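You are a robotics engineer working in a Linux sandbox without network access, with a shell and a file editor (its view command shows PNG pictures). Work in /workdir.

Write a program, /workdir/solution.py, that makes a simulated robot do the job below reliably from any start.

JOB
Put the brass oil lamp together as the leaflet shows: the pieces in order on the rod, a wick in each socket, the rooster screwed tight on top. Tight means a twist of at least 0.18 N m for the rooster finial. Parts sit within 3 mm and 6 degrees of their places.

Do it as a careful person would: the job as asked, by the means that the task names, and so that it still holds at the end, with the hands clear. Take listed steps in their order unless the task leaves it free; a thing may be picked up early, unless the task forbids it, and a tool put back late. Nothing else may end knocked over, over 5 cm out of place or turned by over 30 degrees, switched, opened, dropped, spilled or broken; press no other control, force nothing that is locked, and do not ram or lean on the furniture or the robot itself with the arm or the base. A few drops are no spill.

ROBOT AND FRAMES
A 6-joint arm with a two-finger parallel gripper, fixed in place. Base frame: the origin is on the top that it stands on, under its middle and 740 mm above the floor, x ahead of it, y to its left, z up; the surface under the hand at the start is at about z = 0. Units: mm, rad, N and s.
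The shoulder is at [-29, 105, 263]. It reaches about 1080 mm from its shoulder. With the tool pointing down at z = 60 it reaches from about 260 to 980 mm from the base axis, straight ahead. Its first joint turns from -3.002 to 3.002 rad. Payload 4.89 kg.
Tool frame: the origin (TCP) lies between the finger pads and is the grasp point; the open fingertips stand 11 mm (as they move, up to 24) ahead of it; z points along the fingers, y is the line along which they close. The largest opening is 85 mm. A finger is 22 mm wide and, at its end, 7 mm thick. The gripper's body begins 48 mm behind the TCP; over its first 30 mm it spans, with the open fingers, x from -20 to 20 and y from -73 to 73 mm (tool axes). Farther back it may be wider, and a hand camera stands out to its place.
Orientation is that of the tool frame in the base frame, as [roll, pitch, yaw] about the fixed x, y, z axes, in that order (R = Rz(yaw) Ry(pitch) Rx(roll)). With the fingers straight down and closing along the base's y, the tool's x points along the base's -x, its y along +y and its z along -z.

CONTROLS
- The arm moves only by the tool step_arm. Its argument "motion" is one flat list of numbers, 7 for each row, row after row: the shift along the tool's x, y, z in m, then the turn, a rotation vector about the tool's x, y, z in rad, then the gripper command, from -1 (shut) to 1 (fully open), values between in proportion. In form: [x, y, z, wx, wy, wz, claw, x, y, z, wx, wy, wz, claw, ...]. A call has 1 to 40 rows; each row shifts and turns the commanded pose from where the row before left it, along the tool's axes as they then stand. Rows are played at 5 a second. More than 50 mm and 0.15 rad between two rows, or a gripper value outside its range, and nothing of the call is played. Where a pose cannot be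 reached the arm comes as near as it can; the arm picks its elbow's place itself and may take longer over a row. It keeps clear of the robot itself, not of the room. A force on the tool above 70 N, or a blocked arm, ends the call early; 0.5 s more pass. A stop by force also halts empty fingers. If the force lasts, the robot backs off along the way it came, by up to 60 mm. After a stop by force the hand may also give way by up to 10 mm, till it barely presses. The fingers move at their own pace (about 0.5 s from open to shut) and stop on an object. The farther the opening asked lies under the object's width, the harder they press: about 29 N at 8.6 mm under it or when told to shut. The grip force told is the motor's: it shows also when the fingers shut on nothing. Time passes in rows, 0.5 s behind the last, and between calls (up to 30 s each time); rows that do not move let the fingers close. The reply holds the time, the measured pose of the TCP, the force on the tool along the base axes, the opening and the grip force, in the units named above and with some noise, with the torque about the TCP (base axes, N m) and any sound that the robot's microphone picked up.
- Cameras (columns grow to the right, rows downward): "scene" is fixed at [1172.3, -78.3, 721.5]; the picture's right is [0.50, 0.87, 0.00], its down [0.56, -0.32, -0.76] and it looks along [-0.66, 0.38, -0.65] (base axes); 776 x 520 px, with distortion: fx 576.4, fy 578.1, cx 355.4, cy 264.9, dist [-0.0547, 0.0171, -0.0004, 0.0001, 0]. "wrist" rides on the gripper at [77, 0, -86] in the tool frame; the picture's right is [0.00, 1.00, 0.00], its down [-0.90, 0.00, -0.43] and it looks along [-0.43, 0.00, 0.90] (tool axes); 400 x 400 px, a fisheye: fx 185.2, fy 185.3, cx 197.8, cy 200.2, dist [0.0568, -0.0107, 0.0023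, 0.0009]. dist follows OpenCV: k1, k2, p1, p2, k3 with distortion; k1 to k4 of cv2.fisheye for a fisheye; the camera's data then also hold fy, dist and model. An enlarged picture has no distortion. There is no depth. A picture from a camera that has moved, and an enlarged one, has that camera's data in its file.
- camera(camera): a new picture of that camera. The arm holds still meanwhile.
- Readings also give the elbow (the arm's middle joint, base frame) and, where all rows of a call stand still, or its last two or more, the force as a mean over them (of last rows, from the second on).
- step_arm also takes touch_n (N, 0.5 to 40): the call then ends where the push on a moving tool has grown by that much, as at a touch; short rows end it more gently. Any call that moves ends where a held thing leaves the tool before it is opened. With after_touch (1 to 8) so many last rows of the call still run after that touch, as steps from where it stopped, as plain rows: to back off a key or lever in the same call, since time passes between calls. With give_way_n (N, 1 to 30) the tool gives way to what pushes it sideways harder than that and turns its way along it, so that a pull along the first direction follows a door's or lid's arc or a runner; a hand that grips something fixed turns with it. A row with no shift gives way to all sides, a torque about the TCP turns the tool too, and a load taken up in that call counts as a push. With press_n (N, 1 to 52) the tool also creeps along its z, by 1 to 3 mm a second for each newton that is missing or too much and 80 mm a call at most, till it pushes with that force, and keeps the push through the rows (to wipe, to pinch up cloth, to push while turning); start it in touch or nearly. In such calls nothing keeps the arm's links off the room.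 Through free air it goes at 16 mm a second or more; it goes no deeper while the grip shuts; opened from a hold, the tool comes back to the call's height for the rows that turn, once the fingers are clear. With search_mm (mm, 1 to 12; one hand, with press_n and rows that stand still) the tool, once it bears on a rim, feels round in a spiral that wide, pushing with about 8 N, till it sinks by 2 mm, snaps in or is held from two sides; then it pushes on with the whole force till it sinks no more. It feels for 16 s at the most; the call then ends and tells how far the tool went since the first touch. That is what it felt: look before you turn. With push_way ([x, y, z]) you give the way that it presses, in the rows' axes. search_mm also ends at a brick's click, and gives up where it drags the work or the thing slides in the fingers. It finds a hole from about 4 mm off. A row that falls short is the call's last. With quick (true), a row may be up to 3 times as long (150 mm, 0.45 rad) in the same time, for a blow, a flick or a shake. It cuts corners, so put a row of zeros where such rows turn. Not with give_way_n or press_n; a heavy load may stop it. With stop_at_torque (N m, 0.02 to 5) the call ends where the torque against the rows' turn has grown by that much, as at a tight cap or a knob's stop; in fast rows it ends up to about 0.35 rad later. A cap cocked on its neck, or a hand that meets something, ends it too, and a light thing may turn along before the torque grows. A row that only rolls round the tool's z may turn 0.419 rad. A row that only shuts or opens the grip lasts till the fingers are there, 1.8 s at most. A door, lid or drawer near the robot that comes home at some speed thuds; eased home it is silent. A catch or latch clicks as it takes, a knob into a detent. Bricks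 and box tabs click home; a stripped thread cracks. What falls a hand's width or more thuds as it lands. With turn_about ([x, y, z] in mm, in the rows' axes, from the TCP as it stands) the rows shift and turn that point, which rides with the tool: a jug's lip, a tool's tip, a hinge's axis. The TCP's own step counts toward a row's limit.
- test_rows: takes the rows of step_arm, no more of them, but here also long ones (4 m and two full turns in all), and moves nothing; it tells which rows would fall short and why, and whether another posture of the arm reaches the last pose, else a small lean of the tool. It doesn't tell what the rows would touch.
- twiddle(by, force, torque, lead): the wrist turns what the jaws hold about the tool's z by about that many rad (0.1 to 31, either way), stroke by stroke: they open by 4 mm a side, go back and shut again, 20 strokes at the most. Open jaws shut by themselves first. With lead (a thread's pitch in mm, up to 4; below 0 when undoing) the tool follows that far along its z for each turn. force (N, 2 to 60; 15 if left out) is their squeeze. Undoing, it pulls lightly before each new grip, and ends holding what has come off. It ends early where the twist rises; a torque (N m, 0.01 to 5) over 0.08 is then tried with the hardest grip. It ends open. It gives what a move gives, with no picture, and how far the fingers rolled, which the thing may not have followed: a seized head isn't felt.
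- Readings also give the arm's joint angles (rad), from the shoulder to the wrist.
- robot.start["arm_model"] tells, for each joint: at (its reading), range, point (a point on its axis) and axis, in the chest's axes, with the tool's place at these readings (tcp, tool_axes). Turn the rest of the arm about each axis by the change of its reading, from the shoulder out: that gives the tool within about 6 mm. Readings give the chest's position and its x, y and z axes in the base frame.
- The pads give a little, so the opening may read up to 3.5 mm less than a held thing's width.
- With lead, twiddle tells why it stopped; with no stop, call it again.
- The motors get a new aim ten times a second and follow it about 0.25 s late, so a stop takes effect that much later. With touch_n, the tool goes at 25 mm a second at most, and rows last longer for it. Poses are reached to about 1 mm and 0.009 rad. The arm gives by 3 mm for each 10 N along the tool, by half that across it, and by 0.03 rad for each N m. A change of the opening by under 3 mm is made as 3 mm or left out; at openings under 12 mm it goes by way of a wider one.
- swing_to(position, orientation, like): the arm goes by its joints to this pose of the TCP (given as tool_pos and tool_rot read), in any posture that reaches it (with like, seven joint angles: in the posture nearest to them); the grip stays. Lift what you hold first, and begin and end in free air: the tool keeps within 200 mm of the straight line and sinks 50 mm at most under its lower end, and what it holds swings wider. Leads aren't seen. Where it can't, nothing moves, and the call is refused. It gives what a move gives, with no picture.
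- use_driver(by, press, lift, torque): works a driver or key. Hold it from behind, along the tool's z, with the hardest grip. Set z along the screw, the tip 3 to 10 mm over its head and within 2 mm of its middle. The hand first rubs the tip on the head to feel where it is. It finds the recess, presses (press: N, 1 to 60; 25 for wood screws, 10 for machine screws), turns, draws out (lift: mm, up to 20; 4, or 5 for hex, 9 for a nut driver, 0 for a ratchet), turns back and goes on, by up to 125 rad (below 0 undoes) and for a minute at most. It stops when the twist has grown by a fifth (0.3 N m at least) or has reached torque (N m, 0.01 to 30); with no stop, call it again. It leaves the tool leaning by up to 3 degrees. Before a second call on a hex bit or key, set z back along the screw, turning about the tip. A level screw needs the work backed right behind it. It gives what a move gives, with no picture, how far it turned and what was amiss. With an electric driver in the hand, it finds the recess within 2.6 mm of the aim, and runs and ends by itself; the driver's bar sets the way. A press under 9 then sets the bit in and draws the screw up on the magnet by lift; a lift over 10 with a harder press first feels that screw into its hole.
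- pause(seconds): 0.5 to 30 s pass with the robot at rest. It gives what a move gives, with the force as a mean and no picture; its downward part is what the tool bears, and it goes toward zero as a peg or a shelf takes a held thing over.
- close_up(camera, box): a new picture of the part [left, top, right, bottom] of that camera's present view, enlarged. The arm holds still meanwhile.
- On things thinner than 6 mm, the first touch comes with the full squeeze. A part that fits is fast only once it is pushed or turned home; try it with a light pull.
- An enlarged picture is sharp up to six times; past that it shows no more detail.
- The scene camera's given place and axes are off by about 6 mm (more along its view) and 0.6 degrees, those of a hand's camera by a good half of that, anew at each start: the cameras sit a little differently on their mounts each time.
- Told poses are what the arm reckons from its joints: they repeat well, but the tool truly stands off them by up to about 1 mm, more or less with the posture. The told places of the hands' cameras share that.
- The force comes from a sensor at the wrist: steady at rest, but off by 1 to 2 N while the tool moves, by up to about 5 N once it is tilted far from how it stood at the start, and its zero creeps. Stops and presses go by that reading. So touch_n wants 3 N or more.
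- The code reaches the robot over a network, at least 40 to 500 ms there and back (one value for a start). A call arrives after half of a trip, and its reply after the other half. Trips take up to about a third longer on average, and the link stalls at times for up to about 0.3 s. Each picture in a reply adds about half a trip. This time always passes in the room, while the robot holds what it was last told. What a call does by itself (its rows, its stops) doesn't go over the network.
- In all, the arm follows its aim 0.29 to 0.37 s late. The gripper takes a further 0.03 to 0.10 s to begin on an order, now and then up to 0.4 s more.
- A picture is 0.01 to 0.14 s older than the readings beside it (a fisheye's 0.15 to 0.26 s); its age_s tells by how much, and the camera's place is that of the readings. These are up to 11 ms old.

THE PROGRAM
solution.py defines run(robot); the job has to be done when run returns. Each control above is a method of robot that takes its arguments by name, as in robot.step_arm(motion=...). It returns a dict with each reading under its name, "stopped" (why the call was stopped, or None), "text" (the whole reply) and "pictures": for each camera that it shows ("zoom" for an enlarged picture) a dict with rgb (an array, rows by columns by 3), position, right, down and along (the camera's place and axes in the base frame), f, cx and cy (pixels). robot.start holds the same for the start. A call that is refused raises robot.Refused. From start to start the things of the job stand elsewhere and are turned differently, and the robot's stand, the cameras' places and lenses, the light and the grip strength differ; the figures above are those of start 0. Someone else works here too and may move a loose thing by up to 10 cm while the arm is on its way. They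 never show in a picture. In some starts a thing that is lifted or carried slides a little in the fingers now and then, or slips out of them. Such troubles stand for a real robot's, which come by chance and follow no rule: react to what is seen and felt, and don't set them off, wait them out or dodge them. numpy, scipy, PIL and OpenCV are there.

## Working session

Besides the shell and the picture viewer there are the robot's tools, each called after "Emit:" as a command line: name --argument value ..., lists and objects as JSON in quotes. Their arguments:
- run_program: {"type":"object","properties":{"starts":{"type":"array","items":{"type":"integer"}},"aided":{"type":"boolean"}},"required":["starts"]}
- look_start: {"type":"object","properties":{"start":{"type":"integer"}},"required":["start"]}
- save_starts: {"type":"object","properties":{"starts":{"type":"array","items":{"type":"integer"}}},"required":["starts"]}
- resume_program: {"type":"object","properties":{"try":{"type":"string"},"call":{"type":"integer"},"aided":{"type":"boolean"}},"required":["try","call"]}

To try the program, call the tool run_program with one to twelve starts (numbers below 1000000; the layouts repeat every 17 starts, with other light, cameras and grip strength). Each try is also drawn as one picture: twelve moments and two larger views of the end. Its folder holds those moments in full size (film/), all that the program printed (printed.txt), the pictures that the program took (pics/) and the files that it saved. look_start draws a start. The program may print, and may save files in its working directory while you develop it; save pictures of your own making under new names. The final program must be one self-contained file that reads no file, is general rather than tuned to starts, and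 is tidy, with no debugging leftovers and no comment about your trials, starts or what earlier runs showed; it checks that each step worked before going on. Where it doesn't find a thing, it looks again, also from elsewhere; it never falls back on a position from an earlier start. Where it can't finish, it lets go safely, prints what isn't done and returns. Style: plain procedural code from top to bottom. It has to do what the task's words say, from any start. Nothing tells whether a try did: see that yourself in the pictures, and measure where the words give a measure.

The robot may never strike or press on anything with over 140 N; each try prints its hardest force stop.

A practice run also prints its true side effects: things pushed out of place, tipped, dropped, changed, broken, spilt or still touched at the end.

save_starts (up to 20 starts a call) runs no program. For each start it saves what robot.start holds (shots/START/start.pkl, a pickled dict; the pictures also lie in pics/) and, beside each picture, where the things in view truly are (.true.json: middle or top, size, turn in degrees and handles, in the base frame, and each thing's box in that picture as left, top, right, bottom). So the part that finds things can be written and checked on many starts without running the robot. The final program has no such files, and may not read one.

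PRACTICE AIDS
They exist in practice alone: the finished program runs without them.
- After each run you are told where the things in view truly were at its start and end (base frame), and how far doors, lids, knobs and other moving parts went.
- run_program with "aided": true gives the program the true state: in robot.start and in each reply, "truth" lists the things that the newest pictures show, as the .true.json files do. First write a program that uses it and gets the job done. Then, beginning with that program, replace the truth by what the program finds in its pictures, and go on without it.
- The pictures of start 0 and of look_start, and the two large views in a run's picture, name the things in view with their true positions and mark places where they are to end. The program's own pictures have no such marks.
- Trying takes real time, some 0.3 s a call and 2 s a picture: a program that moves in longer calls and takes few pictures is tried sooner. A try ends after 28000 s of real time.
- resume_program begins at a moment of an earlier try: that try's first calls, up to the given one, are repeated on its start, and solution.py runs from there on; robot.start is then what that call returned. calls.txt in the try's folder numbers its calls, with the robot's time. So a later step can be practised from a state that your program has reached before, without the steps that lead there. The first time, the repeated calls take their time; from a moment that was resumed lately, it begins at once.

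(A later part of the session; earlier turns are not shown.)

```bash
cd /workdir && cat src/g_look.py src/h_pick.py
```

```text
# ---------------------------------------------------------------- looking round

def robot_mask(pic):
    """Where arm, hand and load may hide the room in a scene picture."""
    middles, radii, _ = robot_balls(here()[None], job.width, load_balls())
    mask = np.zeros(pic['brass'].shape, np.uint8)
    for middle, radius, pixel in zip(middles[0], radii, np.clip(project(pic, middles[0]), -4000, 4000)):
        cv2.circle(mask, (int(pixel[0]), int(pixel[1])), int((1.2 * radius + 14) * pixels_per_mm(pic, middle)), 1, -1)
    return mask > 0


def contours(mask):
    """The outlines of a mask's patches, the largest first."""
    found = cv2.findContours(mask.astype(np.uint8), cv2.RETR_EXTERNAL, cv2.CHAIN_APPROX_NONE)[0]
    return sorted(found, key=cv2.contourArea, reverse=True)


def filled(pic, contour):
    return cv2.drawContours(np.zeros(pic['brass'].shape, np.uint8), [contour], 0, 1, -1)


def map_room():
    """Take a scene picture, and note from it where wall, leaflet and wick rack are."""
    job.scene = prepared(job.robot.camera(camera='scene')['pictures']['scene'])
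    job.scene['position'] = job.scene['position'] + job.scene_shift
    pic, free = job.scene, ~robot_mask(job.scene)
    pic['brass'] &= free
    pale = cv2.morphologyEx((pic['pale'] & free).astype(np.uint8), cv2.MORPH_OPEN, disc(2))
    steps = np.arange(-MAP_SPAN, MAP_SPAN, MAP_CELL) + MAP_CELL / 2
    cells = np.stack(np.meshgrid(steps, steps, [0.0], indexing='ij'), -1)[:, :, 0]
    for contour in contours(pale)[:1]:
        job.wall = cv2.morphologyEx(job.wall | sample(filled(pic, contour), project(pic, cells)), cv2.MORPH_CLOSE, disc(12))
        outside, inside = (cv2.distanceTransform(mask, cv2.DIST_L2, 5) for mask in (1 - job.wall, job.wall))
        job.wall_gap = MAP_CELL * (outside - inside) - 15
    rack = []
    for contour in contours(pic['wood'] & free)[:6]:
        box = cv2.minAreaRect(on_plane(pic, contour[:, 0], 7)[:, :2].astype(np.float32))
        if 20 < min(box[1]) < 90 and max(box[1]) < 230:
            corners = np.roll(cv2.boxPoints(box), int(box[1][0] < box[1][1]), 0)
            ends = (corners[0] + corners[1]) / 2, (corners[2] + corners[3]) / 2
            rack += [(x, y, min(box[1]) / 2 + 3, 14) for x, y in np.linspace(*ends, 10)[1:-1]]
            rack += [(x, y, 3, 14) for x, y in corners]
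    job.rack = rack or job.rack


def scene_aim():
    return on_plane(job.scene, np.array([job.scene['cx'], job.scene['cy']]), 0)


def park():
    """Take the arm out of the scene camera's view, high above everything."""
    now = here()
    tilt = now[4] if job.held else 0.0
    bearings = np.clip(azimuth_of(scene_aim()[:2] - BASE_AXIS) + np.arange(-1.5, 1.6, 0.3), -1.5, 2.0)
    poses = np.array([np.r_[BASE_AXIS + far * heading(bearing)[:2], 400, bearing + np.pi, tilt]
                      for far in (380, 520, 640) for bearing in bearings])
    middles, radii, _ = robot_balls(poses, job.width, load_balls())
    off_middle = np.linalg.norm(project(job.scene, middles) - [job.scene['cx'], job.scene['cy']], axis=2)
    sizes = (radii / np.linalg.norm(middles - job.scene['position'], axis=2)) ** 2
    cost = (sizes * np.exp(-(off_middle / 240) ** 2)).sum(1) + 1e-5 * np.linalg.norm(poses[:, :3] - now[:3], axis=1)
    cost[gaps(poses, job.width, obstacles()).min(1) < 20] += 100
    roomy = wall_gap(middles).min(1) > 150
    travel(poses[np.argmin(cost + ~roomy)])


def calibrate_wrist():
    """Correct the hand camera's place by the finger pads, whose own place is known."""
    pads = SimpleNamespace(solid=[], lines=pad_lines(job.width))
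    pic = close_up('wrist', np.vstack(placed(pads.lines, job.place, job.axes)), 6)
    points, normals, _ = zip(*visible_edges(pic, pads, job.place, job.axes))
    points, normals = np.vstack(points)[::2], np.vstack(normals)[::2]
    sight = (job.place - pic['position']) / np.linalg.norm(job.place - pic['position'])
    steps = np.arange(-9, 9.1, 0.4)
    shifts = np.stack(np.meshgrid(steps, steps, steps[::5]), -1).reshape(-1, 3)
    shifts = shifts @ [pic['right'], np.cross(sight, pic['right']), sight]
    pixels = project(pic, points + shifts[:, None])
    change = np.linalg.norm(sample(pic['smooth'], pixels + 1.5 * normals)
                            - sample(pic['smooth'], pixels - 1.5 * normals), axis=2)
    shift = shifts[(change / (change + 25)).mean(1).argmax()]
    place, axes, share = fit(pic, pads, job.place + shift, job.axes, freedom_of(3 * np.eye(3), [0.01 * sight]), 1.0)
    if share < 0.5:
        return False
    back = axes.T @ job.axes
    job.wrist_place = back @ (job.wrist_place - job.axes.T @ (place - job.place))
    job.wrist_axes = back @ job.wrist_axes
    return True


def evidence_of(pic):
    return (pic['brass'] - 0.6 * pic['bare'] - 0.4 * (pic['bare'] | pic['pale'] | pic['wood'])).astype(np.float32)


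def patches_on_table(pic, brass):
    """The outlines of the brass patches that stand on the table within reach."""
    patches = []
    for contour in contours(brass)[:60]:
        middle = on_plane(pic, contour[:, 0].mean(0), 12)
        scale, mask = pixels_per_mm(pic, middle), filled(pic, contour)
        around = (cv2.dilate(mask, disc(2 + 2 * scale)) > 0) & ~pic['brass']
        if (mask.sum() > 45 * scale ** 2 and np.linalg.norm(middle[:2]) < 1300 and wall_gap(middle) > -15
                and pic['bare'][around].sum() > 0.35 * around.sum()):
            patches.append(contour)
    return patches


def is_round(kind, axes):
    """Whether the thing looks the same however it is turned on the table."""
    return not kind.period and abs(axes[2, 2]) > 0.99


def guesses(pic, evidence, pixels):
    """For each kind and way to rest, the place and axes in which its silhouette best covers a patch."""
    scale = pixels_per_mm(pic, on_plane(pic, pixels.mean(0), 12))
    span = np.ptp(pixels, axis=0).max() / scale / 2 + 4
    for kind in [job.lamp_kind, *job.loose_kinds]:
        for rest in kind.rests if kind.name in job.may_lie else kind.rests[:1]:
            matches = []
            for yaw in [0] if is_round(kind, rest) else np.arange(0, kind.period or 2 * np.pi, FIFTH / 5):
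                axes = turned(yaw * UP) @ rest
                points = kind.points @ axes.T
                middle = points.mean(0)
                spread = on_plane(pic, pixels, middle[2] - points[:, 2].min())
                place = (spread.min(0) + spread.max(0)) / 2 - middle
                if np.ptp(project(pic, place + points), axis=0).max() > 4 * span * scale:
                    break
                matches.append((*match(pic, evidence, kind, place, axes, span), kind, axes))
            yield from sorted(matches, key=lambda found: -found[0])[:1]


def recognise(pic, evidence, contour):
    """The thing that best explains a brass patch, or None."""
    mask, things = filled(pic, contour) > 0, []
    for _, _, place, kind, axes in sorted(guesses(pic, evidence, contour[:, 0]), key=lambda found: -found[0])[:5]:
        _, agreement, place = match(pic, evidence, kind, place, axes, 10)
        freedom = freedom_of(np.diag([4, 4, 0.3]), [] if is_round(kind, axes) else [0.2 * UP])
        place, axes, share = fit(pic, kind, place, axes, freedom, 2.5 + np.ptp(kind.points[:, 0]) / 40)
        thing = make_thing(kind, place, axes)
        thing.worth = share * max(agreement, 0) ** 0.5 * silhouette(pic, thing.parts)[mask].mean() ** 0.15
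        things.append(thing)
    return max((thing for thing in things if thing.worth > 0.3), key=lambda thing: thing.worth, default=None)


def as_before(thing):
    """The lamp looks the same after a fifth of a turn: keep the numbering of its sockets."""
    if thing.kind is job.lamp_kind and thing.kind.period:
        thing.axes = turned((job.lamp_yaw + wrap(azimuth_of(thing.axes[:, 0]) - job.lamp_yaw, FIFTH)) * UP)
    return thing


def wholly_in(pic, thing):
    return in_picture(pic, project(pic, np.vstack(thing.parts))).mean() > 0.95


def take_stock(pic):
    """Bring the list of things up to date from a close-up."""
    evidence, found = evidence_of(pic), []
    scale = pixels_per_mm(pic, on_plane(pic, np.array(pic['brass'].shape[::-1]) / 2, 0))
    brass = cv2.morphologyEx(pic['brass'].astype(np.uint8), cv2.MORPH_CLOSE, disc(2 * scale))
    if pic['camera'] == 'scene':
        brass[robot_mask(pic)] = 0
    forget_vanished(pic)
    for thing in job.things:
        if in_picture(pic, project(pic, thing.middle), -200) and not wholly_in(pic, thing):
            brass[cv2.dilate(silhouette(pic, thing.parts), disc(2 * scale)) > 0] = 0
    for _ in range(20):
        patches = patches_on_table(pic, cv2.morphologyEx(brass, cv2.MORPH_OPEN, disc(1.5 * scale)))
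        if not patches:
            break
        thing, mask = recognise(pic, evidence, patches[0]), filled(pic, patches[0])
        if thing and wholly_in(pic, thing) and (thing.worth > 0.5 or in_picture(pic, patches[0], 2).all()):
            mask = cv2.dilate(silhouette(pic, thing.parts), disc(2 * scale))
            found.append(as_before(thing))
        brass[mask > 0], evidence[mask > 0] = 0, 0
    for new in found:
        rivals = [old for old in job.things if np.linalg.norm(old.middle - new.middle) < 25]
        if all(old.kind is new.kind or old.worth < new.worth + 0.1 for old in rivals):
            forget(*rivals)
            job.things.append(new)


def forget(*things):
    job.things = [thing for thing in job.things if not any(thing is gone for gone in things)]


def forget_vanished(pic):
    """Drop the things from the list in whose place the picture shows the bare table."""
    for thing in job.things:
        mask = silhouette(pic, thing.parts) > 0
        if in_picture(pic, project(pic, thing.middle), 2) and mask.any() and pic['bare'][mask].mean() > 0.6:
            forget(thing)


def survey():
    """Find the things on the table with the scene camera."""
    park()
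    map_room()
    forget_vanished(job.scene)
    patches = [on_plane(job.scene, contour[:, 0], 12) for contour in patches_on_table(job.scene, job.scene['brass'])]
    while patches:
        pic = close_up('scene', patches.pop(0), 55)
        take_stock(pic)
        patches = [points for points in patches if not in_picture(pic, project(pic, points), 25).all()]


# ---------------------------------------------------------------- finding and taking

def known(kind):
    return [thing for thing in job.things if thing.kind is kind]


def lamp():
    return find(job.lamp_kind)


def look_from_above(spot):
    """Look down on a spot of the table with the hand camera, if the arm can get there."""
    tilt = here()[4] if job.held else 0.3
    sight = np.array([77.0, 0.0, -86.0])
    options = [[pose_with(sight, spot + 60 * heading(azimuth) + 360 * UP, azimuth, tilt)] for azimuth in AZIMUTHS]
    if merits(options, job.width, obstacles()).max() > 10:
        travel(choose(options, job.width, obstacles(), 'look')[0])
        take_stock(close_up('wrist', spot[None], 200))


def find(kind):
    """The surest and nearest thing of a kind.  If none is known, look for it with the one camera and then the other."""
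    if not known(kind):
        survey()
    if not known(kind) and len(job.may_lie) < len(KINDS):
        job.may_lie = {other.name for other in KINDS}
        survey()
    if not known(kind):
        steps = np.arange(-1100, 1101, 220.0)
        spots = [np.array([x, y, 0.0]) for x in steps for y in steps if 250 < np.hypot(x, y) < 1150]
        for spot in sorted(spots, key=lambda spot: np.linalg.norm(spot - scene_aim()))[:16]:
            if not known(kind) and wall_gap(spot) > 0:
                look_from_above(spot)
    if not known(kind):
        raise Trouble(f'no {kind.name} is to be seen')
    return max(known(kind), key=lambda thing: thing.worth - np.linalg.norm(thing.place[:2] - job.place[:2]) / 2000)


def inspect(kind, plan):
    """Go over a thing and look until it is where it was thought to be.

    plan gives, for a thing, the poses from over it down to it and the fingers' opening.
    """
    for _ in range(6):
        thing = find(kind)
        poses, opening = plan(thing)
        travel(poses[0], opening)
        take_stock(close_up('wrist', thing.middle[None], 110))
        forget(thing)
        seen = [new for new in known(kind) if np.linalg.norm(new.middle - thing.middle) < 12]
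        if seen:
            return seen[0]
    raise Trouble(f'the hand camera does not find the {kind.name}')


def spun(kind, axes):
    """The axes, and for a dish also those of its other turns round its bore."""
    return [axes @ turned(share * FIFTH * UP) for share in ((0, -0.2, 0.2, -0.4, 0.4) if kind.period == FIFTH else (0,))]


def check_place(thing, slack=3.0, rise=0.2):
    """A thing as a close look with the hand camera shows it; its worth tells how clearly it does."""
    pic = close_up('wrist', np.vstack(thing.parts), 6 + slack)
    freedom = freedom_of(np.diag([2, 2, rise]), [] if is_round(thing.kind, thing.axes) else [0.1 * UP])
    place, axes, share = max((fit(pic, thing.kind, thing.place, axes, freedom, slack)
                              for axes in spun(thing.kind, thing.axes)), key=lambda found: found[2])
    return make_thing(thing.kind, place, axes, share)


def check_held():
    """Look how the thing sits between the fingers now.  It counts as shifted only if that fits clearly better."""
    held = job.held
    pic = close_up('wrist', np.vstack(placed(held.parts, job.place, job.axes)), 8)
    x, y, z = job.axes.T
    place, axes = job.place + job.axes @ held.place, job.axes @ held.axes
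    sight = (place - pic['position']) / np.linalg.norm(place - pic['position'])
    best = fit(pic, held.kind, place, axes, freedom_of([y, np.cross(sight, y)]), 1.2)
    freedom = freedom_of([3 * x, 0.5 * y, 3 * z], [0.02 * x, 0.1 * y, 0.02 * z, 0.1 * axes[:, 2]])
    starts = [(place, axes, 2)] + [(place, other, 6) for other in spun(held.kind, axes)]
    if best[2] < 0.5:
        pads = job.place + (fingertip_reach(job.width) - 8) * z
        swings = [turned(angle * y) for angle in (-0.4, -0.2, 0.2, 0.4)]
        starts += [(pads + swing @ (place - pads), swing @ axes, 4) for swing in swings]
        starts += [(place - drop * UP, axes, 4) for drop in (4, 8, 12)]
    slid = max((fit(pic, held.kind, *start, freedom, slack) for *start, slack in starts), key=lambda found: found[2])
    place, axes, share = slid if slid[2] > best[2] + 0.1 else best
    if share < 0.3:
        held.worth = 0.0
        raise Trouble(f'the {held.kind.name} does not sit in the fingers as it should')
    job.held = make_thing(held.kind, job.axes.T @ (place - job.place), job.axes.T @ axes)


def stands(thing):
    return thing.axes[2, 2] > 0.9


def grip_width(thing):
    return (thing.kind.grip if stands(thing) else thing.kind.lying_grip)[0]


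def with_rises(pose):
    return [shifted(pose, rise * UP) for rise in RISES]


def grip_poses(thing, azimuth, tilt):
    """Poses down to the grip of a standing thing.  A tilted hand takes it with the pads' low corners."""
    width, height = thing.kind.grip
    point = pad_corner(width) * [0.8 * (tilt > 0), 1, 1]
    return with_rises(pose_with(point, thing.place + height * UP, azimuth, tilt))


def lying_options(thing, leaning):
    """Lists of poses down to a lying thing, for a hand that leans toward its top or one that comes straight down."""
    width, along, under = thing.kind.lying_grip
    axis = thing.axes[:, 2]
    toward = AZIMUTHS if is_round(thing.kind, thing.axes) else azimuth_of(axis)[None]
    corner = thing.place + along * axis - under * thing.axes[:, 1] * np.sign(thing.axes[2, 1])
    if leaning:
        corner[2] = max(corner[2], 2.0)
        return [with_rises(pose_with(pad_corner(width), corner, azimuth, LEAN)) for azimuth in toward]
    tips = thing.place + (along - under) * axis
    tips[2] = max(tips[2] - 10, 2.0)
    return [with_rises(pose_with(pad_corner(width, 0), tips, azimuth + turn, 0.0))
            for azimuth in toward for turn in (0, np.pi)]


def grip_options(thing, tilts):
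    """Lists of poses down to a grip from which the thing can be held upright."""
    if not stands(thing):
        return lying_options(thing, True)
    azimuths = azimuth_of(thing.axes[:, 0]) + np.array([0, np.pi]) if thing.kind is ROOSTER else AZIMUTHS
    return [grip_poses(thing, azimuth, tilt) for tilt in tilts for azimuth in azimuths]


def plan_grip(thing, tilts):
    """The best poses from over a thing down to its grip, and the fingers' opening."""
    opening, cylinders, options = grip_width(thing) + 16, obstacles(thing), grip_options(thing, tilts)
    if not stands(thing) and merits(options, opening, cylinders).max() < 10:
        options = lying_options(thing, False)
    return choose(options, opening, cylinders, f'take the {thing.kind.name}'), opening


def grasp(thing, poses, opening):
    """From over a thing, go down to the last of the poses, take hold of it and lift it a little."""
    name, width = thing.kind.name, grip_width(thing)
    travel(poses[0], opening)
    slide(poses[-3], touch_n=TOUCH)
    bias = None if job.reply['stopped'] else settle(poses[-1], pad_corner(width), RISES[-2] * UP, touch_n=TOUCH)
    seen = None if bias is None else check_place(thing)
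    forget(thing)
    if seen is None or seen.worth < 0.35:
        raise Trouble(f'the {name} is not between the open fingers')
    goal = shifted(poses[-1], (seen.place - thing.place) * [1, 1, 0])
    if np.linalg.norm(goal - poses[-1]) > 0.7:
        slide(goal + bias, touch_n=TOUCH)
    place, axes = job.axes.T @ (seen.place - job.place), job.axes.T @ seen.axes
    grip(SHUT)
    if abs(job.width - width + 1) > 4:
        width = job.width
        grip(opening)
        raise Trouble(f'the fingers closed to {width:.0f} mm on the {name}')
    axes = turned(np.cross(axes[:, 2], axes[:, 2] * [1, 0, 1])) @ axes
    job.held, job.held_width = make_thing(thing.kind, place * [1, 0, 1], axes), job.width
    job.taken_tilt = poses[-1, 4]
    slide(shifted(goal, 22 * UP), step=8)
    check_held()


def upright_pose(place, azimuth):
    """The pose in which the held thing stands upright on a place."""
    axis = job.held.axes[:, 2]
    return pose_with(job.held.place, place, azimuth, np.arctan2(-axis[0], -axis[2]))


def let_go():
    """Open the fingers a little and draw them back along their length."""
    job.held = None
    grip(job.held_width + 12)
    slide(shifted(here(), -BACK_OFF * job.axes[:, 2]), step=12)


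def resting_pose(spot, azimuth, tilt):
    """The pose in which the held thing, or else the fingers, just reach the table at a spot."""
    pose = pose_with(job.held.middle, spot, azimuth, tilt)
    points = np.vstack([*job.held.parts, pad_corner(job.width, 1), pad_corner(job.width, -1)])
    return shifted(pose, -(pose[2] + (points @ tool_axes(pose)[2]).min()) * UP)


def free_spots():
    """Spots on the table that the scene camera has seen empty, the nearest first."""
    steps = np.arange(-800, 801, 40.0)
    spots = np.stack(np.meshgrid(steps, steps, [0.0]), -1).reshape(-1, 3)
    pixels = project(job.scene, spots[:, None] + ring(45, 0, 8))
    free = (sample(job.scene['bare'].astype(np.uint8), pixels) > 0).all(1) & in_picture(job.scene, pixels, 10).all(1)
    far = np.linalg.norm(spots[:, :2] - BASE_AXIS, axis=1)
    free &= (far > 380) & (far < 760) & (wall_gap(spots) > 150)
    for x, y, radius, top in obstacles():
        free &= np.hypot(spots[:, 0] - x, spots[:, 1] - y) > radius + 70 + min(top, 150) / 2
    return sorted(spots[free], key=lambda spot: np.linalg.norm(spot[:2] - job.place[:2]))


def held_at(pose):
    """The held thing as it would be with the hand in a pose."""
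    axes = tool_axes(pose)
    return make_thing(job.held.kind, pose[:3] + axes @ job.held.place, axes @ job.held.axes)


def plan_put_down(tilt):
    """A free spot and the poses down to it, such that the hand has room to take the thing again."""
    opening, cylinders = job.width + 16, obstacles()
    for spot in free_spots()[:90:3]:
        options = [with_rises(resting_pose(spot, azimuth, tilt)) for azimuth in AZIMUTHS[::2]]
        merit = merits(options, opening, cylinders)
        for k in np.argsort(-merit)[:(merit > 22).sum()]:
            thing = held_at(options[k][-1])
            if merits(grip_options(thing, thing.kind.tilts[:1]), opening, cylinders).max() > 22:
                return spot, options[k]
    raise Trouble(f'there is no free spot for the {job.held.kind.name}')


def put_down():
    """Set the held thing on the table: upright, or as nearly so as the hand can turn it, or else as it lay."""
    tilt = max(upright_pose(np.zeros(3), 0.0)[4], job.taken_tilt - MOST_TURN)
    if job.taken_tilt == 0 and abs(tilt) > 0.9:
        tilt = 0.0
    spot, poses = plan_put_down(tilt)
    travel(poses[1])
    slide(poses[2])
    if stands(held_at(poses[2])) and job.held.worth:
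        check_held()
        tilt = np.clip(upright_pose(spot, 0.0)[4], -1.15, 0.85)
    goal = resting_pose(spot, poses[0][3], tilt)
    slide(shifted(goal, 12 * UP), step=10, touch_n=TOUCH)
    slide(shifted(goal, -12 * UP), step=1.5, touch_n=4)
    job.things.append(held_at(here()))
    let_go()


def pick_up(kind, tilts):
    """Take a thing of the kind as it stands upright; one that lies is first stood up."""
    for _ in range(6):
        thing = inspect(kind, lambda seen: plan_grip(seen, tilts))
        grasp(thing, *plan_grip(thing, tilts))
        if stands(thing):
            return
        put_down()
    raise Trouble(f'the {kind.name} does not stay upright')
```

```bash
cd /workdir && cat src/i_build.py src/z_run.py exp/dev.py exp/r1.py exp/r2.py exp/r3.py tr.sh; ls runs runs/016_start16 runs/016_start16/pics
```

```text
# ---------------------------------------------------------------- building the lamp

def set_lamp(place, axes, parts=()):
    """Note where the lamp stands, and what has been added to it."""
    old, job.lamp_yaw = job.lamp_kind, azimuth_of(axes[:, 0])
    if parts:
        period = FIFTH if LARGE_DISH in job.mounted else 0.0
        job.lamp_kind = make_kind('lamp', old.solid + list(parts), period=period)
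    job.things = [thing for thing in job.things if thing.kind is not old] + [make_thing(job.lamp_kind, place, axes)]


def seat_height(pieces):
    return FOOT.height + sum(piece.height for piece in pieces)


def plan_look(foot):
    options = [[np.r_[foot.place + 30 * heading(azimuth) + 290 * UP, azimuth, 0.2]] for azimuth in AZIMUTHS]
    return choose(options, FULL_OPENING, obstacles(foot), 'look at the foot'), FULL_OPENING


def locate_lamp():
    """Look at the foot with the hand camera, and correct the scene camera by what that shows."""
    before, surveyed = lamp(), list(job.things)
    seen = inspect(FOOT, plan_look)
    shift = (seen.place - before.place) * [1, 1, 0]
    if np.linalg.norm(shift) < 35:
        job.scene_shift = job.scene_shift + shift
        job.rack = [(x + shift[0], y + shift[1], radius, top) for x, y, radius, top in job.rack]
        job.things = [make_thing(thing.kind, thing.place + shift, thing.axes) if any(thing is old for old in surveyed)
                      else thing for thing in job.things]


def sight_rod(guess, low, high):
    """An upright plane through the hand camera and the dark rod, as its level normal and offset, or None."""
    pic = close_up('wrist', guess + np.outer([low, high], UP), 18)
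    toward = (guess - pic['position']) * [1, 1, 0]
    across = np.cross(UP, toward) / np.linalg.norm(toward)
    offsets = np.arange(-240, 241) / 10
    pixels = project(pic, guess + offsets[:, None] * across + np.linspace(low, high, 40)[:, None, None] * UP)
    strip = sample(pic['smooth'], pixels).sum(2)
    slope = np.median((strip[:, 4:] - strip[:, :-4]) / (strip[:, 4:] + strip[:, :-4] + 10), 0)
    slope = np.pad(slope * in_picture(pic, pixels[:, 2:-2]).all(0), 2)
    falls, rises = (cv2.dilate(sign * slope[None], np.ones((1, 9)))[0] for sign in (-1, 1))
    score = np.minimum(falls[:-80], rises[80:]) * (strip[:, 40:-40].mean(0) < 200)
    middle = score.argmax() + 40
    if score.max() < 0.03:
        return None
    edges = []
    for sign in (-1, 1):
        near = np.clip(middle + 40 * sign + np.arange(-9, 10), 0, len(offsets) - 1)
        weight = np.maximum(sign * slope[near] - (sign * slope[near]).max() / 2, 0)
        edges.append(offsets[near] @ weight / weight.sum())
    normal = np.cross(UP, toward + np.mean(edges) * across)
    normal /= np.linalg.norm(normal)
    return normal[:2], normal @ pic['position']


def locate_rod(pose):
    """Find the rod from two sides while the held piece hovers over it in the pose."""
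    guess = lamp().place * [1, 1, 0]
    high = min(ROD_TOP - 17, ROD_TOP + HOVER - 0.65 * np.abs(job.held.kind.points[:, :2]).max())
    low = max(high - 25, seat_height(job.mounted) + 3)
    planes = []
    for side in (-1, 1):
        slide(shifted(pose, 32 * side * tool_axes(pose)[:, 1]), step=16)
        planes.append(sight_rod(guess, low, high))
    if None not in planes:
        place = np.r_[np.linalg.solve(*map(np.array, zip(*planes))), 0.0]
        if np.linalg.norm(place - guess) < 25:
            set_lamp(place, lamp().axes)
            return True
    forget(*known(job.lamp_kind))
    return False


def azimuth_at_rod(piece):
    """The side from which the hand has most room to take the held piece down the rod."""
    azimuths = AZIMUTHS
    if piece is SMALL_DISH:
        spout = tool_axes(upright_pose(np.zeros(3), 0.0)) @ job.held.axes[:, 0]
        azimuths = azimuth_of(lamp().axes[:, 0]) - azimuth_of(spout) + FIFTH * np.arange(5)
    rod = lamp().place * [1, 1, 0]
    heights = np.linspace(ROD_TOP + 45, seat_height(job.mounted), 6)
    options = [[upright_pose(rod + height * UP, azimuth) for height in heights] for azimuth in azimuths]
    others = [cylinder for cylinder in obstacles() if np.linalg.norm(cylinder[:2] - rod[:2]) > 3]
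    return choose(options, job.width + 12, others, f'put the {piece.name} on the rod')[0, 3]


def on_rod(height, azimuth):
    """The pose in which the held thing has its base at a height on the rod's axis."""
    return upright_pose(lamp().place * [1, 1, 0] + height * UP, azimuth)


def thread_on(piece):
    """Bring the held piece over the rod and a little way down it.  Gives the arm's bias there."""
    for attempt in range(6):
        azimuth = azimuth_at_rod(piece)
        travel(on_rod(ROD_TOP + HOVER + 30, azimuth))
        check_held()
        if not locate_rod(on_rod(ROD_TOP + HOVER, azimuth)):
            slide(shifted(here(), 30 * UP))
            continue
        check_held()
        offset = (0, 0, 1.8, -1.8, 3.5, -3.5)[attempt] * heading(azimuth)
        bias = settle(shifted(on_rod(ROD_TOP + 3, azimuth), offset), job.held.place, 16 * UP, touch_n=TOUCH)
        if bias is not None:
            free, bias = job.force, shifted(bias, offset)
            for push in (TOUCH, 2 * TOUCH):
                if slide(on_rod(ROD_TOP - 11, azimuth) + bias, step=2.5, touch_n=push):
                    return azimuth, shifted(bias, 0.2 * (job.force - free) * [1, 1, 0])
                if held_at(here()).place[2] > ROD_TOP - 3:
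                    break
                bias = shifted(bias, 0.3 * (job.force - free) * [1, 1, 0])
        slide(shifted(here(), 20 * UP), step=8)
    raise Trouble(f'the {piece.name} does not go over the rod')


def lower(piece, azimuth, bias):
    """Take the held piece down the rod till it rests on the others, and let it go."""
    seat = seat_height(PIECES[:PIECES.index(piece)])
    if held_at(here()).place[2] > seat + 8:
        slide(on_rod(seat + 6, azimuth) + bias, step=5, touch_n=15)
    slide(on_rod(seat - 2, azimuth) + bias, step=1.5, touch_n=TOUCH)
    let_go()


def seen_on_rod(piece):
    """The piece as the hand camera shows it in its place on the rod, or None."""
    seat = seat_height(PIECES[:PIECES.index(piece)])
    seen = check_place(make_thing(piece, lamp().place * [1, 1, 0] + seat * UP, lamp().axes), rise=2)
    return seen if seen.worth > 0.35 and abs(seen.place[2] - seat) < 2.5 else None


def mount(piece):
    """Take a piece from the table and set it down on the others on the rod."""
    pick_up(piece, piece.tilts)
    lower(piece, *thread_on(piece))
    seen = seen_on_rod(piece)
    if seen is None:
        raise Trouble(f'the {piece.name} is not seen in its place on the rod')
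    seat = seat_height(job.mounted)
    job.mounted.append(piece)
    parts, axes = placed(piece.solid, seat * UP, np.eye(3)), lamp().axes
    if piece is LARGE_DISH:
        parts, axes = parts + five_times(WICK.points + SOCKET + seat * UP), seen.axes
    set_lamp(seen.place * [1, 1, 0], axes, parts)
    job.loose_kinds.remove(piece)


def line_up_spouts():
    """Turn the small dish on the rod till its spouts lie over those of the large one."""
    for _ in range(4):
        seen = seen_on_rod(SMALL_DISH) if locate_dish() else None
        if seen is None:
            raise Trouble('the dishes are not seen on the rod')
        error = wrap(azimuth_of(seen.axes[:, 0]) - job.lamp_yaw, FIFTH)
        if abs(error) < 0.04:
            return
        azimuth = here()[3]
        grasp(seen, grip_poses(seen, azimuth, SMALL_DISH.tilts[0]), grip_width(seen) + 16)
        error = wrap(azimuth_of(held_at(here()).axes[:, 0]) - job.lamp_yaw, FIFTH)
        slide(on_rod(seen.place[2] + 22, azimuth - error))
        lower(SMALL_DISH, azimuth - error, np.zeros(5))
    raise Trouble('the spouts of the dishes do not line up')


def socket_place(index):
    return lamp().place + seat_height(PIECES[:2]) * UP + lamp().axes @ five_times(SOCKET)[index]


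def socket_options(index, tilts):
    """Lists of poses that take a wick down into a socket."""
    outward, wick = azimuth_of(lamp().axes[:, 0]) + index * FIFTH, make_thing(WICK, socket_place(index), np.eye(3))
    return [grip_poses(wick, outward + turn, tilt) for tilt in tilts for turn in np.arange(-0.75, 0.8, 0.15)]


def round_sockets(index):
    """The obstacles for a hand that works at one socket."""
    place, top = lamp().place, seat_height(PIECES[:2])
    others = [socket_place(k) for k in range(5) if k != index]
    return (obstacles(lamp()) + [(*place[:2], ROD_RADIUS + 1, ROD_TOP + 1), (*place[:2], 13, top + 27)]
            + [(x, y, 6, top + 40) for x, y, _ in others])


def locate_dish():
    """Look at the large dish from close by and note where the lamp stands."""
    height = seat_height(PIECES[:2])
    seen = check_place(make_thing(LARGE_DISH, lamp().place * [1, 1, 0] + height * UP, lamp().axes), 5)
    if seen.worth < 0.3:
        forget(*known(job.lamp_kind))
        return False
    set_lamp(seen.place * [1, 1, 0], turned((job.lamp_yaw + wrap(azimuth_of(seen.axes[:, 0]) - job.lamp_yaw, FIFTH)) * UP))
    return True


def feel_into_socket(goal):
    """Lower the held wick to the pose; where it meets the socket's rim, try a little nearer and farther."""
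    bias = settle(shifted(goal, 13 * UP), job.held.place, 14 * UP, touch_n=TOUCH)
    for offset in () if bias is None else (0, 2.2, -2.2, 4.4, -4.4):
        pose = shifted(goal, offset * heading(goal[3])) + bias
        if offset:
            play([shifted(here(), 4 * UP), shifted(pose, 14 * UP)])
        slide(shifted(pose, -3 * UP), step=2, touch_n=TOUCH)
        if here()[2] < goal[2] + 4:
            return True
    return False


def set_wick(index):
    """Take a wick from the table and stand it in a socket."""
    tilts = [tilt for tilt in WICK.tilts if merits(socket_options(index, [tilt]), 28, round_sockets(index)).max() > 0]
    pick_up(WICK, tilts or [0.35])
    for _ in range(4):
        tilt = upright_pose(np.zeros(3), 0.0)[4]
        poses = choose(socket_options(index, [tilt]), 28, round_sockets(index), 'reach the socket')
        travel(poses[0])
        check_held()
        slide(poses[1])
        if not locate_dish():
            continue
        socket = socket_place(index)
        if feel_into_socket(upright_pose(socket, poses[0, 3])):
            let_go()
            check_place(make_thing(WICK, socket, np.eye(3)), rise=1)
            return
        slide(shifted(here(), 40 * UP), step=8)
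    raise Trouble('the wick does not go into its socket')


def begin(robot):
    """Set up what the program knows, from the readings and pictures of the start."""
    job.robot, job.wrist = robot, robot.start['pictures']['wrist']
    note(robot.start)
    job.aim_place, job.aim_axes, job.opening = job.place, job.axes, FULL_OPENING
    job.told_place = job.wrist_place = job.axes.T @ (job.wrist['position'] - job.place)
    job.told_axes = job.wrist_axes = job.axes.T @ camera_axes(job.wrist)
    job.things, job.rack, job.held, job.scene_shift = [], [], None, np.zeros(3)
    job.wall = np.zeros((2 * MAP_SPAN // MAP_CELL,) * 2, np.uint8)
    job.wall_gap = np.full(job.wall.shape, 500.0)
    job.lamp_kind, job.lamp_yaw, job.mounted, job.loose_kinds = FOOT, 0.0, [], list(KINDS)
    job.may_lie = {ROOSTER.name}


import pickle, time, sys, traceback, os
np.set_printoptions(precision=2,suppress=True,linewidth=200)
def _who():
    f=sys._getframe(2); n=[]
    while f and len(n)<3:
        if f.f_code.co_name not in ('play','f','<genexpr>','<lambda>','_fit','slide'): n.append(f.f_code.co_name)
        f=f.f_back
    return '<'.join(n[:2])
class Rec:
    def __init__(s,robot): s.r=robot; s.start=robot.start; s.log=[('start',{},robot.start)]; s.Refused=robot.Refused; s.out=open('trace.txt','w')
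    def say(s,*a): print(len(s.log)-1,*a,file=s.out,flush=True)
    def __getattr__(s,name):
        def f(**k):
            out=getattr(s.r,name)(**k); s.log.append((name,k,pickle.loads(pickle.dumps(out))))
            if 'tool_pos' in out:
                s.say(name,_who(),'t',out['time_s'],'n',len(k.get('motion',[]))//7,np.array(out['tool_pos']),'err',(np.array(out['tool_pos'])-job.aim_place).round(1),'F',np.array(out.get('mean force',out['contact_force'])).round(1),'T',np.array(out['wrist_torque']),'w',out['gripper_width'],out['stopped'] or '',out.get('sound',''),[l for l in out['text'].split('\n') if 'sound' in l or 'hear' in l] or '')
            return out
        return f
    def save(s): pickle.dump(s.log,open('log.pkl','wb'))
_fit0=fit
def fit(pic,kind,place,axes,freedom,slack=3.0):
    r=_fit0(pic,kind,place,axes,freedom,slack); w=_who()
    if 'recognise' not in w:
        job.robot.say('  fit',w,getattr(kind,'name','pads'),r[0],'d',r[0]-place,'turn',(Rotation.from_matrix(r[1]@axes.T).as_rotvec()*57.3).round(1),'share',round(r[2],2))
        im=np.ascontiguousarray(pic['rgb'][...,::-1]).copy()
        for P,N,b in visible_edges(pic,kind,r[0],r[1]):
            for u,v in project(pic,P).round().astype(int): im[v,u]=(255,0,255)
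        cv2.imwrite(f'fit_{len(job.robot.log)-1:04d}_{slack:g}.jpg',im[::-1,::-1])
    return r
_rec0=recognise
def recognise(pic,ev,mask):
    r=_rec0(pic,ev,mask); job.robot.say('  rec',pic['camera'],*((r.kind.name,r.middle.round(1),round(r.worth,2)) if r else ('none',on_plane(pic,mask[:,0].mean(0),12).round()))); return r
def checkpoint(name):
    d={k:v for k,v in vars(job).items() if k!='robot'}
    pickle.dump((d,PIECES,WICK,ROOSTER,FOOT),open(f'ck_{len(job.robot.log)-1:04d}.pkl','wb')); job.robot.say('CHECKPOINT',name)
def restore(robot,path):
    d=pickle.load(open(path,'rb'))[0]; K={k.name:k for k in [*PIECES,WICK,ROOSTER,FOOT]}
    kind=lambda k:K.get(k.name,k)
    def thing(t):
        n=make_thing(kind(t.kind),t.place,t.axes); n.worth=t.worth; return n
    vars(job).update(d); job.robot=robot
    job.things=[thing(t) for t in job.things]; job.held=job.held and thing(job.held)
    job.mounted=[kind(k) for k in job.mounted]; job.loose_kinds=[kind(k) for k in job.loose_kinds]; job.lamp_kind=kind(job.lamp_kind)
def run(robot):
    robot=Rec(robot)
    try:
        begin(robot); map_room(); survey()
        print(calibrate_wrist(),job.wrist_place-job.told_place,Rotation.from_matrix(job.wrist_axes@job.told_axes.T).as_rotvec()*57.3)
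        locate_lamp(); print(job.scene_shift)
        for p in PIECES:
            checkpoint(p.name)
            mount(p); print('mounted',p.name,job.reply['time_s'])
            if p is LARGE_DISH:
                for k in range(5): checkpoint('wick'); set_wick(k); print('wick',k)
        checkpoint('end')
    except Trouble as e: print('TROUBLE',e)
    finally: robot.save()
def att(step,*a):
    for _ in range(3):
        try: return step(*a)
        except Trouble as e:
            print('trouble',e); job.robot.say('TROUBLE',e)
            if not isinstance(e,Dropped): raise
            slide(shifted(here(),40*UP))
def run(robot):
    robot=Rec(robot)
    try:
        restore(robot,'/workdir/runs/014_start16/ck_0076.pkl'); job.may_lie={'rooster'}
        for p in PIECES[3:]:
            checkpoint(p.name)
            att(mount,p); print('mounted',p.name,job.reply['time_s'])
        checkpoint('rooster')
        pick_up(ROOSTER,[0.0])
        checkpoint('held')
    except Trouble as e: print('TROUBLE',e)
    finally: robot.save()
def turn_hand(pose,angle,step,**stops):
    n=int(abs(angle)/step)+1; goal=pose+[0,0,0,angle,0]
    ok=play(np.linspace(pose,goal,n+1)[1:],rest=2,**stops); return goal,ok
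def run(robot):
    robot=Rec(robot)
    try:
        restore(robot,'/workdir/runs/015_start16/ck_0239.pkl'); job.force=np.zeros(3)
        bearing=azimuth_of(lamp().place[:2]-BASE_AXIS); az=bearing+np.pi+2.2
        hover=on_rod(ROD_TOP+HOVER,az); hover[4]=0
        travel(shifted(hover,30*UP)); check_held()
        for side in (-1,1):
            slide(shifted(hover,32*side*tool_axes(hover)[:,1]),step=16)
            s=check_place(make_thing(CONE,lamp().place+209*UP,np.eye(3)))
            locate_dish()
        set_lamp(s.place*[1,1,0],lamp().axes)
        mouth=on_rod(ROD_TOP+3,az); bias=settle(mouth,job.held.place,16*UP,touch_n=TOUCH); print(bias,held_at(here()).place)
        slide(shifted(mouth,-12*UP)+bias,step=1,touch_n=4); print('touch',held_at(here()).place,job.force)
        checkpoint('touch')
        pose=np.r_[job.aim_place,(mouth+bias)[3:]]
        for k in range(3):
            pose,ok=turn_hand(pose,-1.5,0.14,press_n=4,stop_at_torque=0.15); print(k,ok,job.place,job.force,job.reply['wrist_torque'],job.reply['text'].split('elbow')[1][20:260])
        play([shifted(pose,2*UP)],rest=3); print('pull',job.place,job.force)
        play([pose],rest=3)
    except Trouble as e: print('TROUBLE',e)
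    finally: robot.save()
#!/bin/bash
# tr.sh run from to : compact trace
awk -v a=$2 -v b=$3 '$1>=a && $1<=b' runs/$1/trace.txt | sed -e 's/step_arm //' -e 's/stopped in row \([0-9]*\): the force on the tool changed.*/TOUCH row \1/' -e 's/  */ /g' -e 's/\[ /[/g' -e 's/ \]/]/g' | grep -v "${4:-ZZZ}" | cut -c1-${5:-190}
runs:
002_start4
003_start16
003_start4
004_start16
005_start16
006_start16
007_start16
008_start16
009_start16
009_start3
010_start16
011_start16
012_start16
013_start16
014_start16
015_start16
016_start16

runs/016_start16:
calls.txt
ck_0013.pkl
film
film.png
fit_0002_1.2.jpg
fit_0002_2.jpg
fit_0002_4.jpg
fit_0002_6.jpg
fit_0004_3.jpg
fit_0005_5.jpg
fit_0007_3.jpg
fit_0008_5.jpg
log.pkl
pics
printed.txt
solution.py
trace.txt

runs/016_start16/pics:
527_zoom.json
527_zoom.png
529_zoom.json
529_zoom.png
531_zoom.json
531_zoom.png
532_zoom.json
532_zoom.png
534_zoom.json
534_zoom.png
535_zoom.json
535_zoom.png
```

```bash
cd /workdir && cat mont.py rp.py t3.py; ./tr.sh 016_start16 0 30 ZZZ 220; cat runs/016_start16/printed.txt | cut -c1-400; python3 -c "
import cv2,numpy as np
fs=['fit_0002_1.2','fit_0004_3','fit_0005_5','fit_0007_3','fit_0008_5']
ims=[cv2.imread(f'runs/016_start16/{f}.jpg') for f in fs]
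ims.append(np.zeros_like(ims[0]))
cv2.imwrite('v/m.png',np.vstack([np.hstack(ims[:3]),np.hstack(ims[3:])]))"
```

```text
import cv2,numpy as np,sys,glob
def mont(files,out,cols=3,size=None,crop=None):
    ims=[cv2.imread(x) if isinstance(x,str) else x for x in files]
    if crop: ims=[i[crop[1]:crop[3],crop[0]:crop[2]] for i in ims]
    if size is None: size=(ims[0].shape[1],ims[0].shape[0])
    res=[]
    for i in ims:
        s=min(size[0]/i.shape[1],size[1]/i.shape[0])
        j=cv2.resize(i,(int(i.shape[1]*s),int(i.shape[0]*s)),interpolation=cv2.INTER_AREA if s<1 else cv2.INTER_CUBIC)
        c=np.zeros((size[1],size[0],3),np.uint8); c[:j.shape[0],:j.shape[1]]=j; res.append(c)
    while len(res)%cols: res.append(np.zeros_like(res[0]))
    cv2.imwrite(out,np.vstack([np.hstack(res[i:i+cols]) for i in range(0,len(res),cols)]))
# replay helpers
import pickle,sys,glob
from t3 import *
from mont import mont
np.set_printoptions(precision=2,suppress=True,linewidth=200)
class Log:
    def __init__(s,run,ck=None):
        s.L=pickle.load(open(f'runs/{run}/log.pkl','rb'))
        cks=sorted(glob.glob(f'runs/{run}/ck_*.pkl')); s.d=pickle.load(open(ck or cks[0],'rb'))[0]; vars(job).update(s.d)
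    def pic(s,i):
        k,o=s.L[i][1:]
        for j in range(i,-1,-1):
            if 'tool_pos' in s.L[j][2]: note(s.L[j][2]); break
        pic=dict(o['pictures']['zoom'])
        if k['camera']=='wrist':
            job.axes = Rotation.from_matrix(camera_axes(pic) @ job.told_axes.T).as_matrix()
            job.place = pic['position'] - job.axes @ job.told_place; pic.update(wrist_lens())
        else: pic['position']=pic['position']+job.scene_shift
        return dict(prepared(pic),camera=k['camera'])
def show(pic,kind,place,axes):
    im=np.ascontiguousarray(pic['rgb'][...,::-1]).copy()
    for P,N,b in visible_edges(pic,kind,place,axes):
        for u,v in project(pic,P).round().astype(int): im[v,u]=(255,0,255)
    return im[::-1,::-1] if pic['camera']=='wrist' else im
import pickle,sys,time,numpy as np,cv2,json
import solution as S
from solution import *
class Fake:
    Refused=Exception
    def __init__(s,n):
        s.start=pickle.load(open(f'shots/{n}/start.pkl','rb')); s.p=np.array(s.start['tool_pos']); s.R=Rotation.from_euler('xyz',s.start['tool_rot']).as_matrix(); s.n=0
    def camera(s,camera): return dict(pictures={camera:dict(s.start['pictures'][camera])})
    def step_arm(s,motion,**k):
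        for r in np.reshape(motion,(-1,7)):
            assert np.linalg.norm(r[:3])<=0.05 and np.linalg.norm(r[3:6])<=0.15
            s.p=s.p+s.R@r[:3]*1000; s.R=s.R@turned(r[3:6])
        return dict(tool_pos=s.p,tool_rot=Rotation.from_matrix(s.R).as_euler('xyz'),gripper_width=85.2,stopped=None)
    def close_up(s,camera,box):
        s.n+=1
        p=s.start['pictures'][camera]; z=776/(box[2]-box[0]); q={k:p[k] for k in('position','right','down','along')}
        q.update(f=p['f']*z,cx=(p['cx']-box[0])*z,cy=(p['cy']-box[1])*z)
        u,v=np.meshgrid(np.arange(776.),np.arange(519.)); P=p['position']+1000*(((u-q['cx'])/q['f'])[...,None]*p['right']+((v-q['cy'])/q['f'])[...,None]*p['down']+p['along'])
        q['rgb']=cv2.remap(p['rgb'],project(p,P).astype('f4'),None,cv2.INTER_CUBIC); return dict(pictures=dict(zoom=q))
for n in map(int,sys.argv[1:] if __name__=="__main__" else []):
    r=Fake(n); t=time.time(); begin(r); map_room(); survey(); print(n,time.time()-t,r.n,here(),len(job.rack)); print([(t.kind.name,t.middle.round().tolist()) for t in job.things])
1 travel<run t 901.4 n 18 [229.3 578.7 327.3] err [-0.1 -0.2 -0.7] F [-0.1 -0.4 -1.3] T [0.02 0. 0.01] w 10.0 
2 fit check_held<run rooster [228.69 578.76 280.31] d [0.04 -0.24 0.03] turn [0. 0. 0.] share 0.45
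2 fit check_held<run rooster [228.51 578.9 280.77] d [-0.15 -0.1 0.49] turn [-1.3 3.6 -0.5] share 0.48
2 fit check_held<run rooster [229.1 579.07 282.78] d [0.45 0.07 2.5] turn [-2.6 6.5 -1.3] share 0.43
2 fit check_held<run rooster [227.11 578.22 285.58] d [9.85 3.25 2.75] turn [2.6 -8.6 0.7] share 0.37
2 fit check_held<run rooster [230.08 579.41 285.9] d [7.24 2.47 4.95] turn [-0.3 -0.4 0.3] share 0.42
2 fit check_held<run rooster [237.31 581.71 281.5] d [2.83 0.65 0.65] turn [-0.2 0.1 -1.5] share 0.46
2 fit check_held<run rooster [238.36 582.02 281.37] d [-1.71 -1.02 -1.28] turn [-2.3 6.1 -1.] share 0.46
2 fit check_held<run rooster [228.11 578.68 280.91] d [-0.54 -0.31 4.63] turn [-3.7 9.8 0.6] share 0.39
2 fit check_held<run rooster [226.98 578.34 277.67] d [-1.68 -0.66 5.39] turn [-4.4 12. -0.4] share 0.32
2 fit check_held<run rooster [231.23 579.3 274.31] d [2.58 0.3 6.03] turn [-3.7 8.1 0.1] share 0.37
3 run<<module> t 904.2 n 5 [218.8 609.2 297.5] err [0.2 0.2 -0.5] F [-0.1 -0.6 -0.9] T [0.13 0.04 0.02] w 10.0 
4 fit check_place<run cone bead [229.97 579.85 209.07] d [0.7 1.12 0.07] turn [0. 0. 0.] share 0.56
5 fit check_place<locate_dish large dish [229.85 579.73 100.84] d [0.57 1. -0.16] turn [0. 0. -0.1] share 0.51
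5 fit check_place<locate_dish large dish [229.95 579.77 100.9] d [0.67 1.04 -0.1] turn [0. 0. 1.] share 0.32
5 fit check_place<locate_dish large dish [229.83 579.81 100.93] d [0.55 1.08 -0.07] turn [0. 0. -2.2] share 0.33
5 fit check_place<locate_dish large dish [229.95 579.51 100.97] d [0.68 0.78 -0.03] turn [0. 0. 0.6] share 0.25
5 fit check_place<locate_dish large dish [229.72 579.76 100.99] d [0.45 1.03 -0.01] turn [0. 0. -1.2] share 0.23
6 run<<module> t 908.0 n 7 [240.7 548.6 296.7] err [0.5 -0.2 -1.3] F [-0.2 -0.6 -1.4] T [0.06 -0.06 0.02] w 10.0 
7 fit check_place<run cone bead [230.22 580.51 209.05] d [0.37 0.78 0.05] turn [0. 0. 0.] share 0.66
8 fit check_place<locate_dish large dish [229.96 580.66 100.86] d [0.12 0.93 -0.14] turn [0. 0. -0.1] share 0.5
8 fit check_place<locate_dish large dish [230.02 580.71 100.95] d [0.17 0.98 -0.05] turn [0. 0. -1.6] share 0.26
8 fit check_place<locate_dish large dish [229.89 580.63 100.97] d [0.04 0.9 -0.03] turn [0. 0. -1.4] share 0.27
8 fit check_place<locate_dish large dish [230.04 580.66 101.] d [0.19 0.94 0.] turn [0. 0. -0.6] share 0.21
8 fit check_place<locate_dish large dish [229.48 580.41 101.01] d [-0.36 0.68 0.01] turn [0. 0. 0.] share 0.22
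9 settle<run t 912.1 n 3 [230.4 581.3 304.3] err [0.1 0.4 -0.7] F [-0.1 -0.9 -1.4] T [0.14 0.01 0.01] w 10.0 
10 settle<run t 913.8 n 3 [230.4 580.9 296.1] err [0.3 0.3 -0.8] F [-0.1 -0.6 -1.1] T [0.09 -0.02 0.02] w 10.0 
11 settle<run t 915.4 n 3 [230.4 581. 291.7] err [0.4 0.4 -0.6] F [-0.2 -0.4 -1.2] T [0.05 -0.05 0.02] w 10.0 
12 settle<run t 916.9 n 3 [230.6 580.8 289.2] err [0.9 0.2 -0.4] F [-0.2 -0.6 -0.9] T [0.09 -0.03 0.01] w 10.0 
13 run<<module> t 919.2 n 14 [230.6 580.1 282.7] err [1.3 -0.6 5.3] F [0. -0.9 0.1] T [0.04 -0.02 0.02] w 10.0 TOUCH row 7
13 CHECKPOINT touch
14 turn_hand<run t 922.8 n 13 [230.1 579.4 282.2] err [-0.5 -0.7 -0.5] F [-0.6 -4.9 3.2] T [-0.13 0.02 0.06] w 10.0 
15 turn_hand<run t 926.4 n 13 [229.3 579.5 282.1] err [-1.3 -0.6 -0.6] F [-3.5 -5.2 3.] T [-0.1 0. 0.04] w 10.0 
16 turn_hand<run t 930.0 n 13 [229.6 580.4 281.8] err [-1. 0.3 -0.9] F [-3.4 -1.7 2.5] T [0.1 -0.02 0.04] w 10.0 
17 run<<module> t 931.8 n 4 [229.6 580.4 281.8] err [-1. 0.3 -2.9] F [-3.4 -1. -1.6] T [0.07 -0.13 0.] w 10.0 
18 run<<module> t 933.6 n 4 [229.7 580.4 281.8] err [-0.9 0.3 -0.9] F [-4.1 -1.9 2.8] T [0.11 0.04 0.01] w 10.0 
[-1.   -0.19  0.37  0.    0.01] [230.61 580.43 242.18]
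touch [230.57 579.72 235.68] [ 0.  -0.9  0.1]
0 True [230.1 579.4 282.2] [-0.64 -4.86  3.2 ] [-0.13, 0.02, 0.06] .1]
joints allow a turn about the tool's z of: [3.84, -2.094]
chest position: [0.1, 0.0, 263.0]
chest axes: [[1.0, 0.0, 0.0], [0.0, 1.0, 0.0001], [0.0, -0.0001, 1.0]]
1 True [229.3 579.5 282.1] [-3.48 -5.19  3.05] [-0.1, 0.0, 0.04] .9]
joints allow a turn about the tool's z of: [2.443, -3.491]
chest position: [0.1, 0.0, 263.0]
chest axes: [[1.0, 0.0, 0.0], [0.0, 1.0, 0.0001], [0.0, -0.0001, 1.0]]
2 True [229.6 580.4 281.8] [-3.38 -1.68  2.51] [0.1, -0.02, 0.04] .9]
joints allow a turn about the tool's z of: [0.873, -5.061]
chest position: [0.1, 0.0, 263.0]
chest axes: [[1.0, 0.0, 0.0], [0.0, 1.0, 0.0001], [0.0, -0.0001, 1.0]]
pull [229.6 580.4 281.8] [-3.43 -0.99 -1.61]
```

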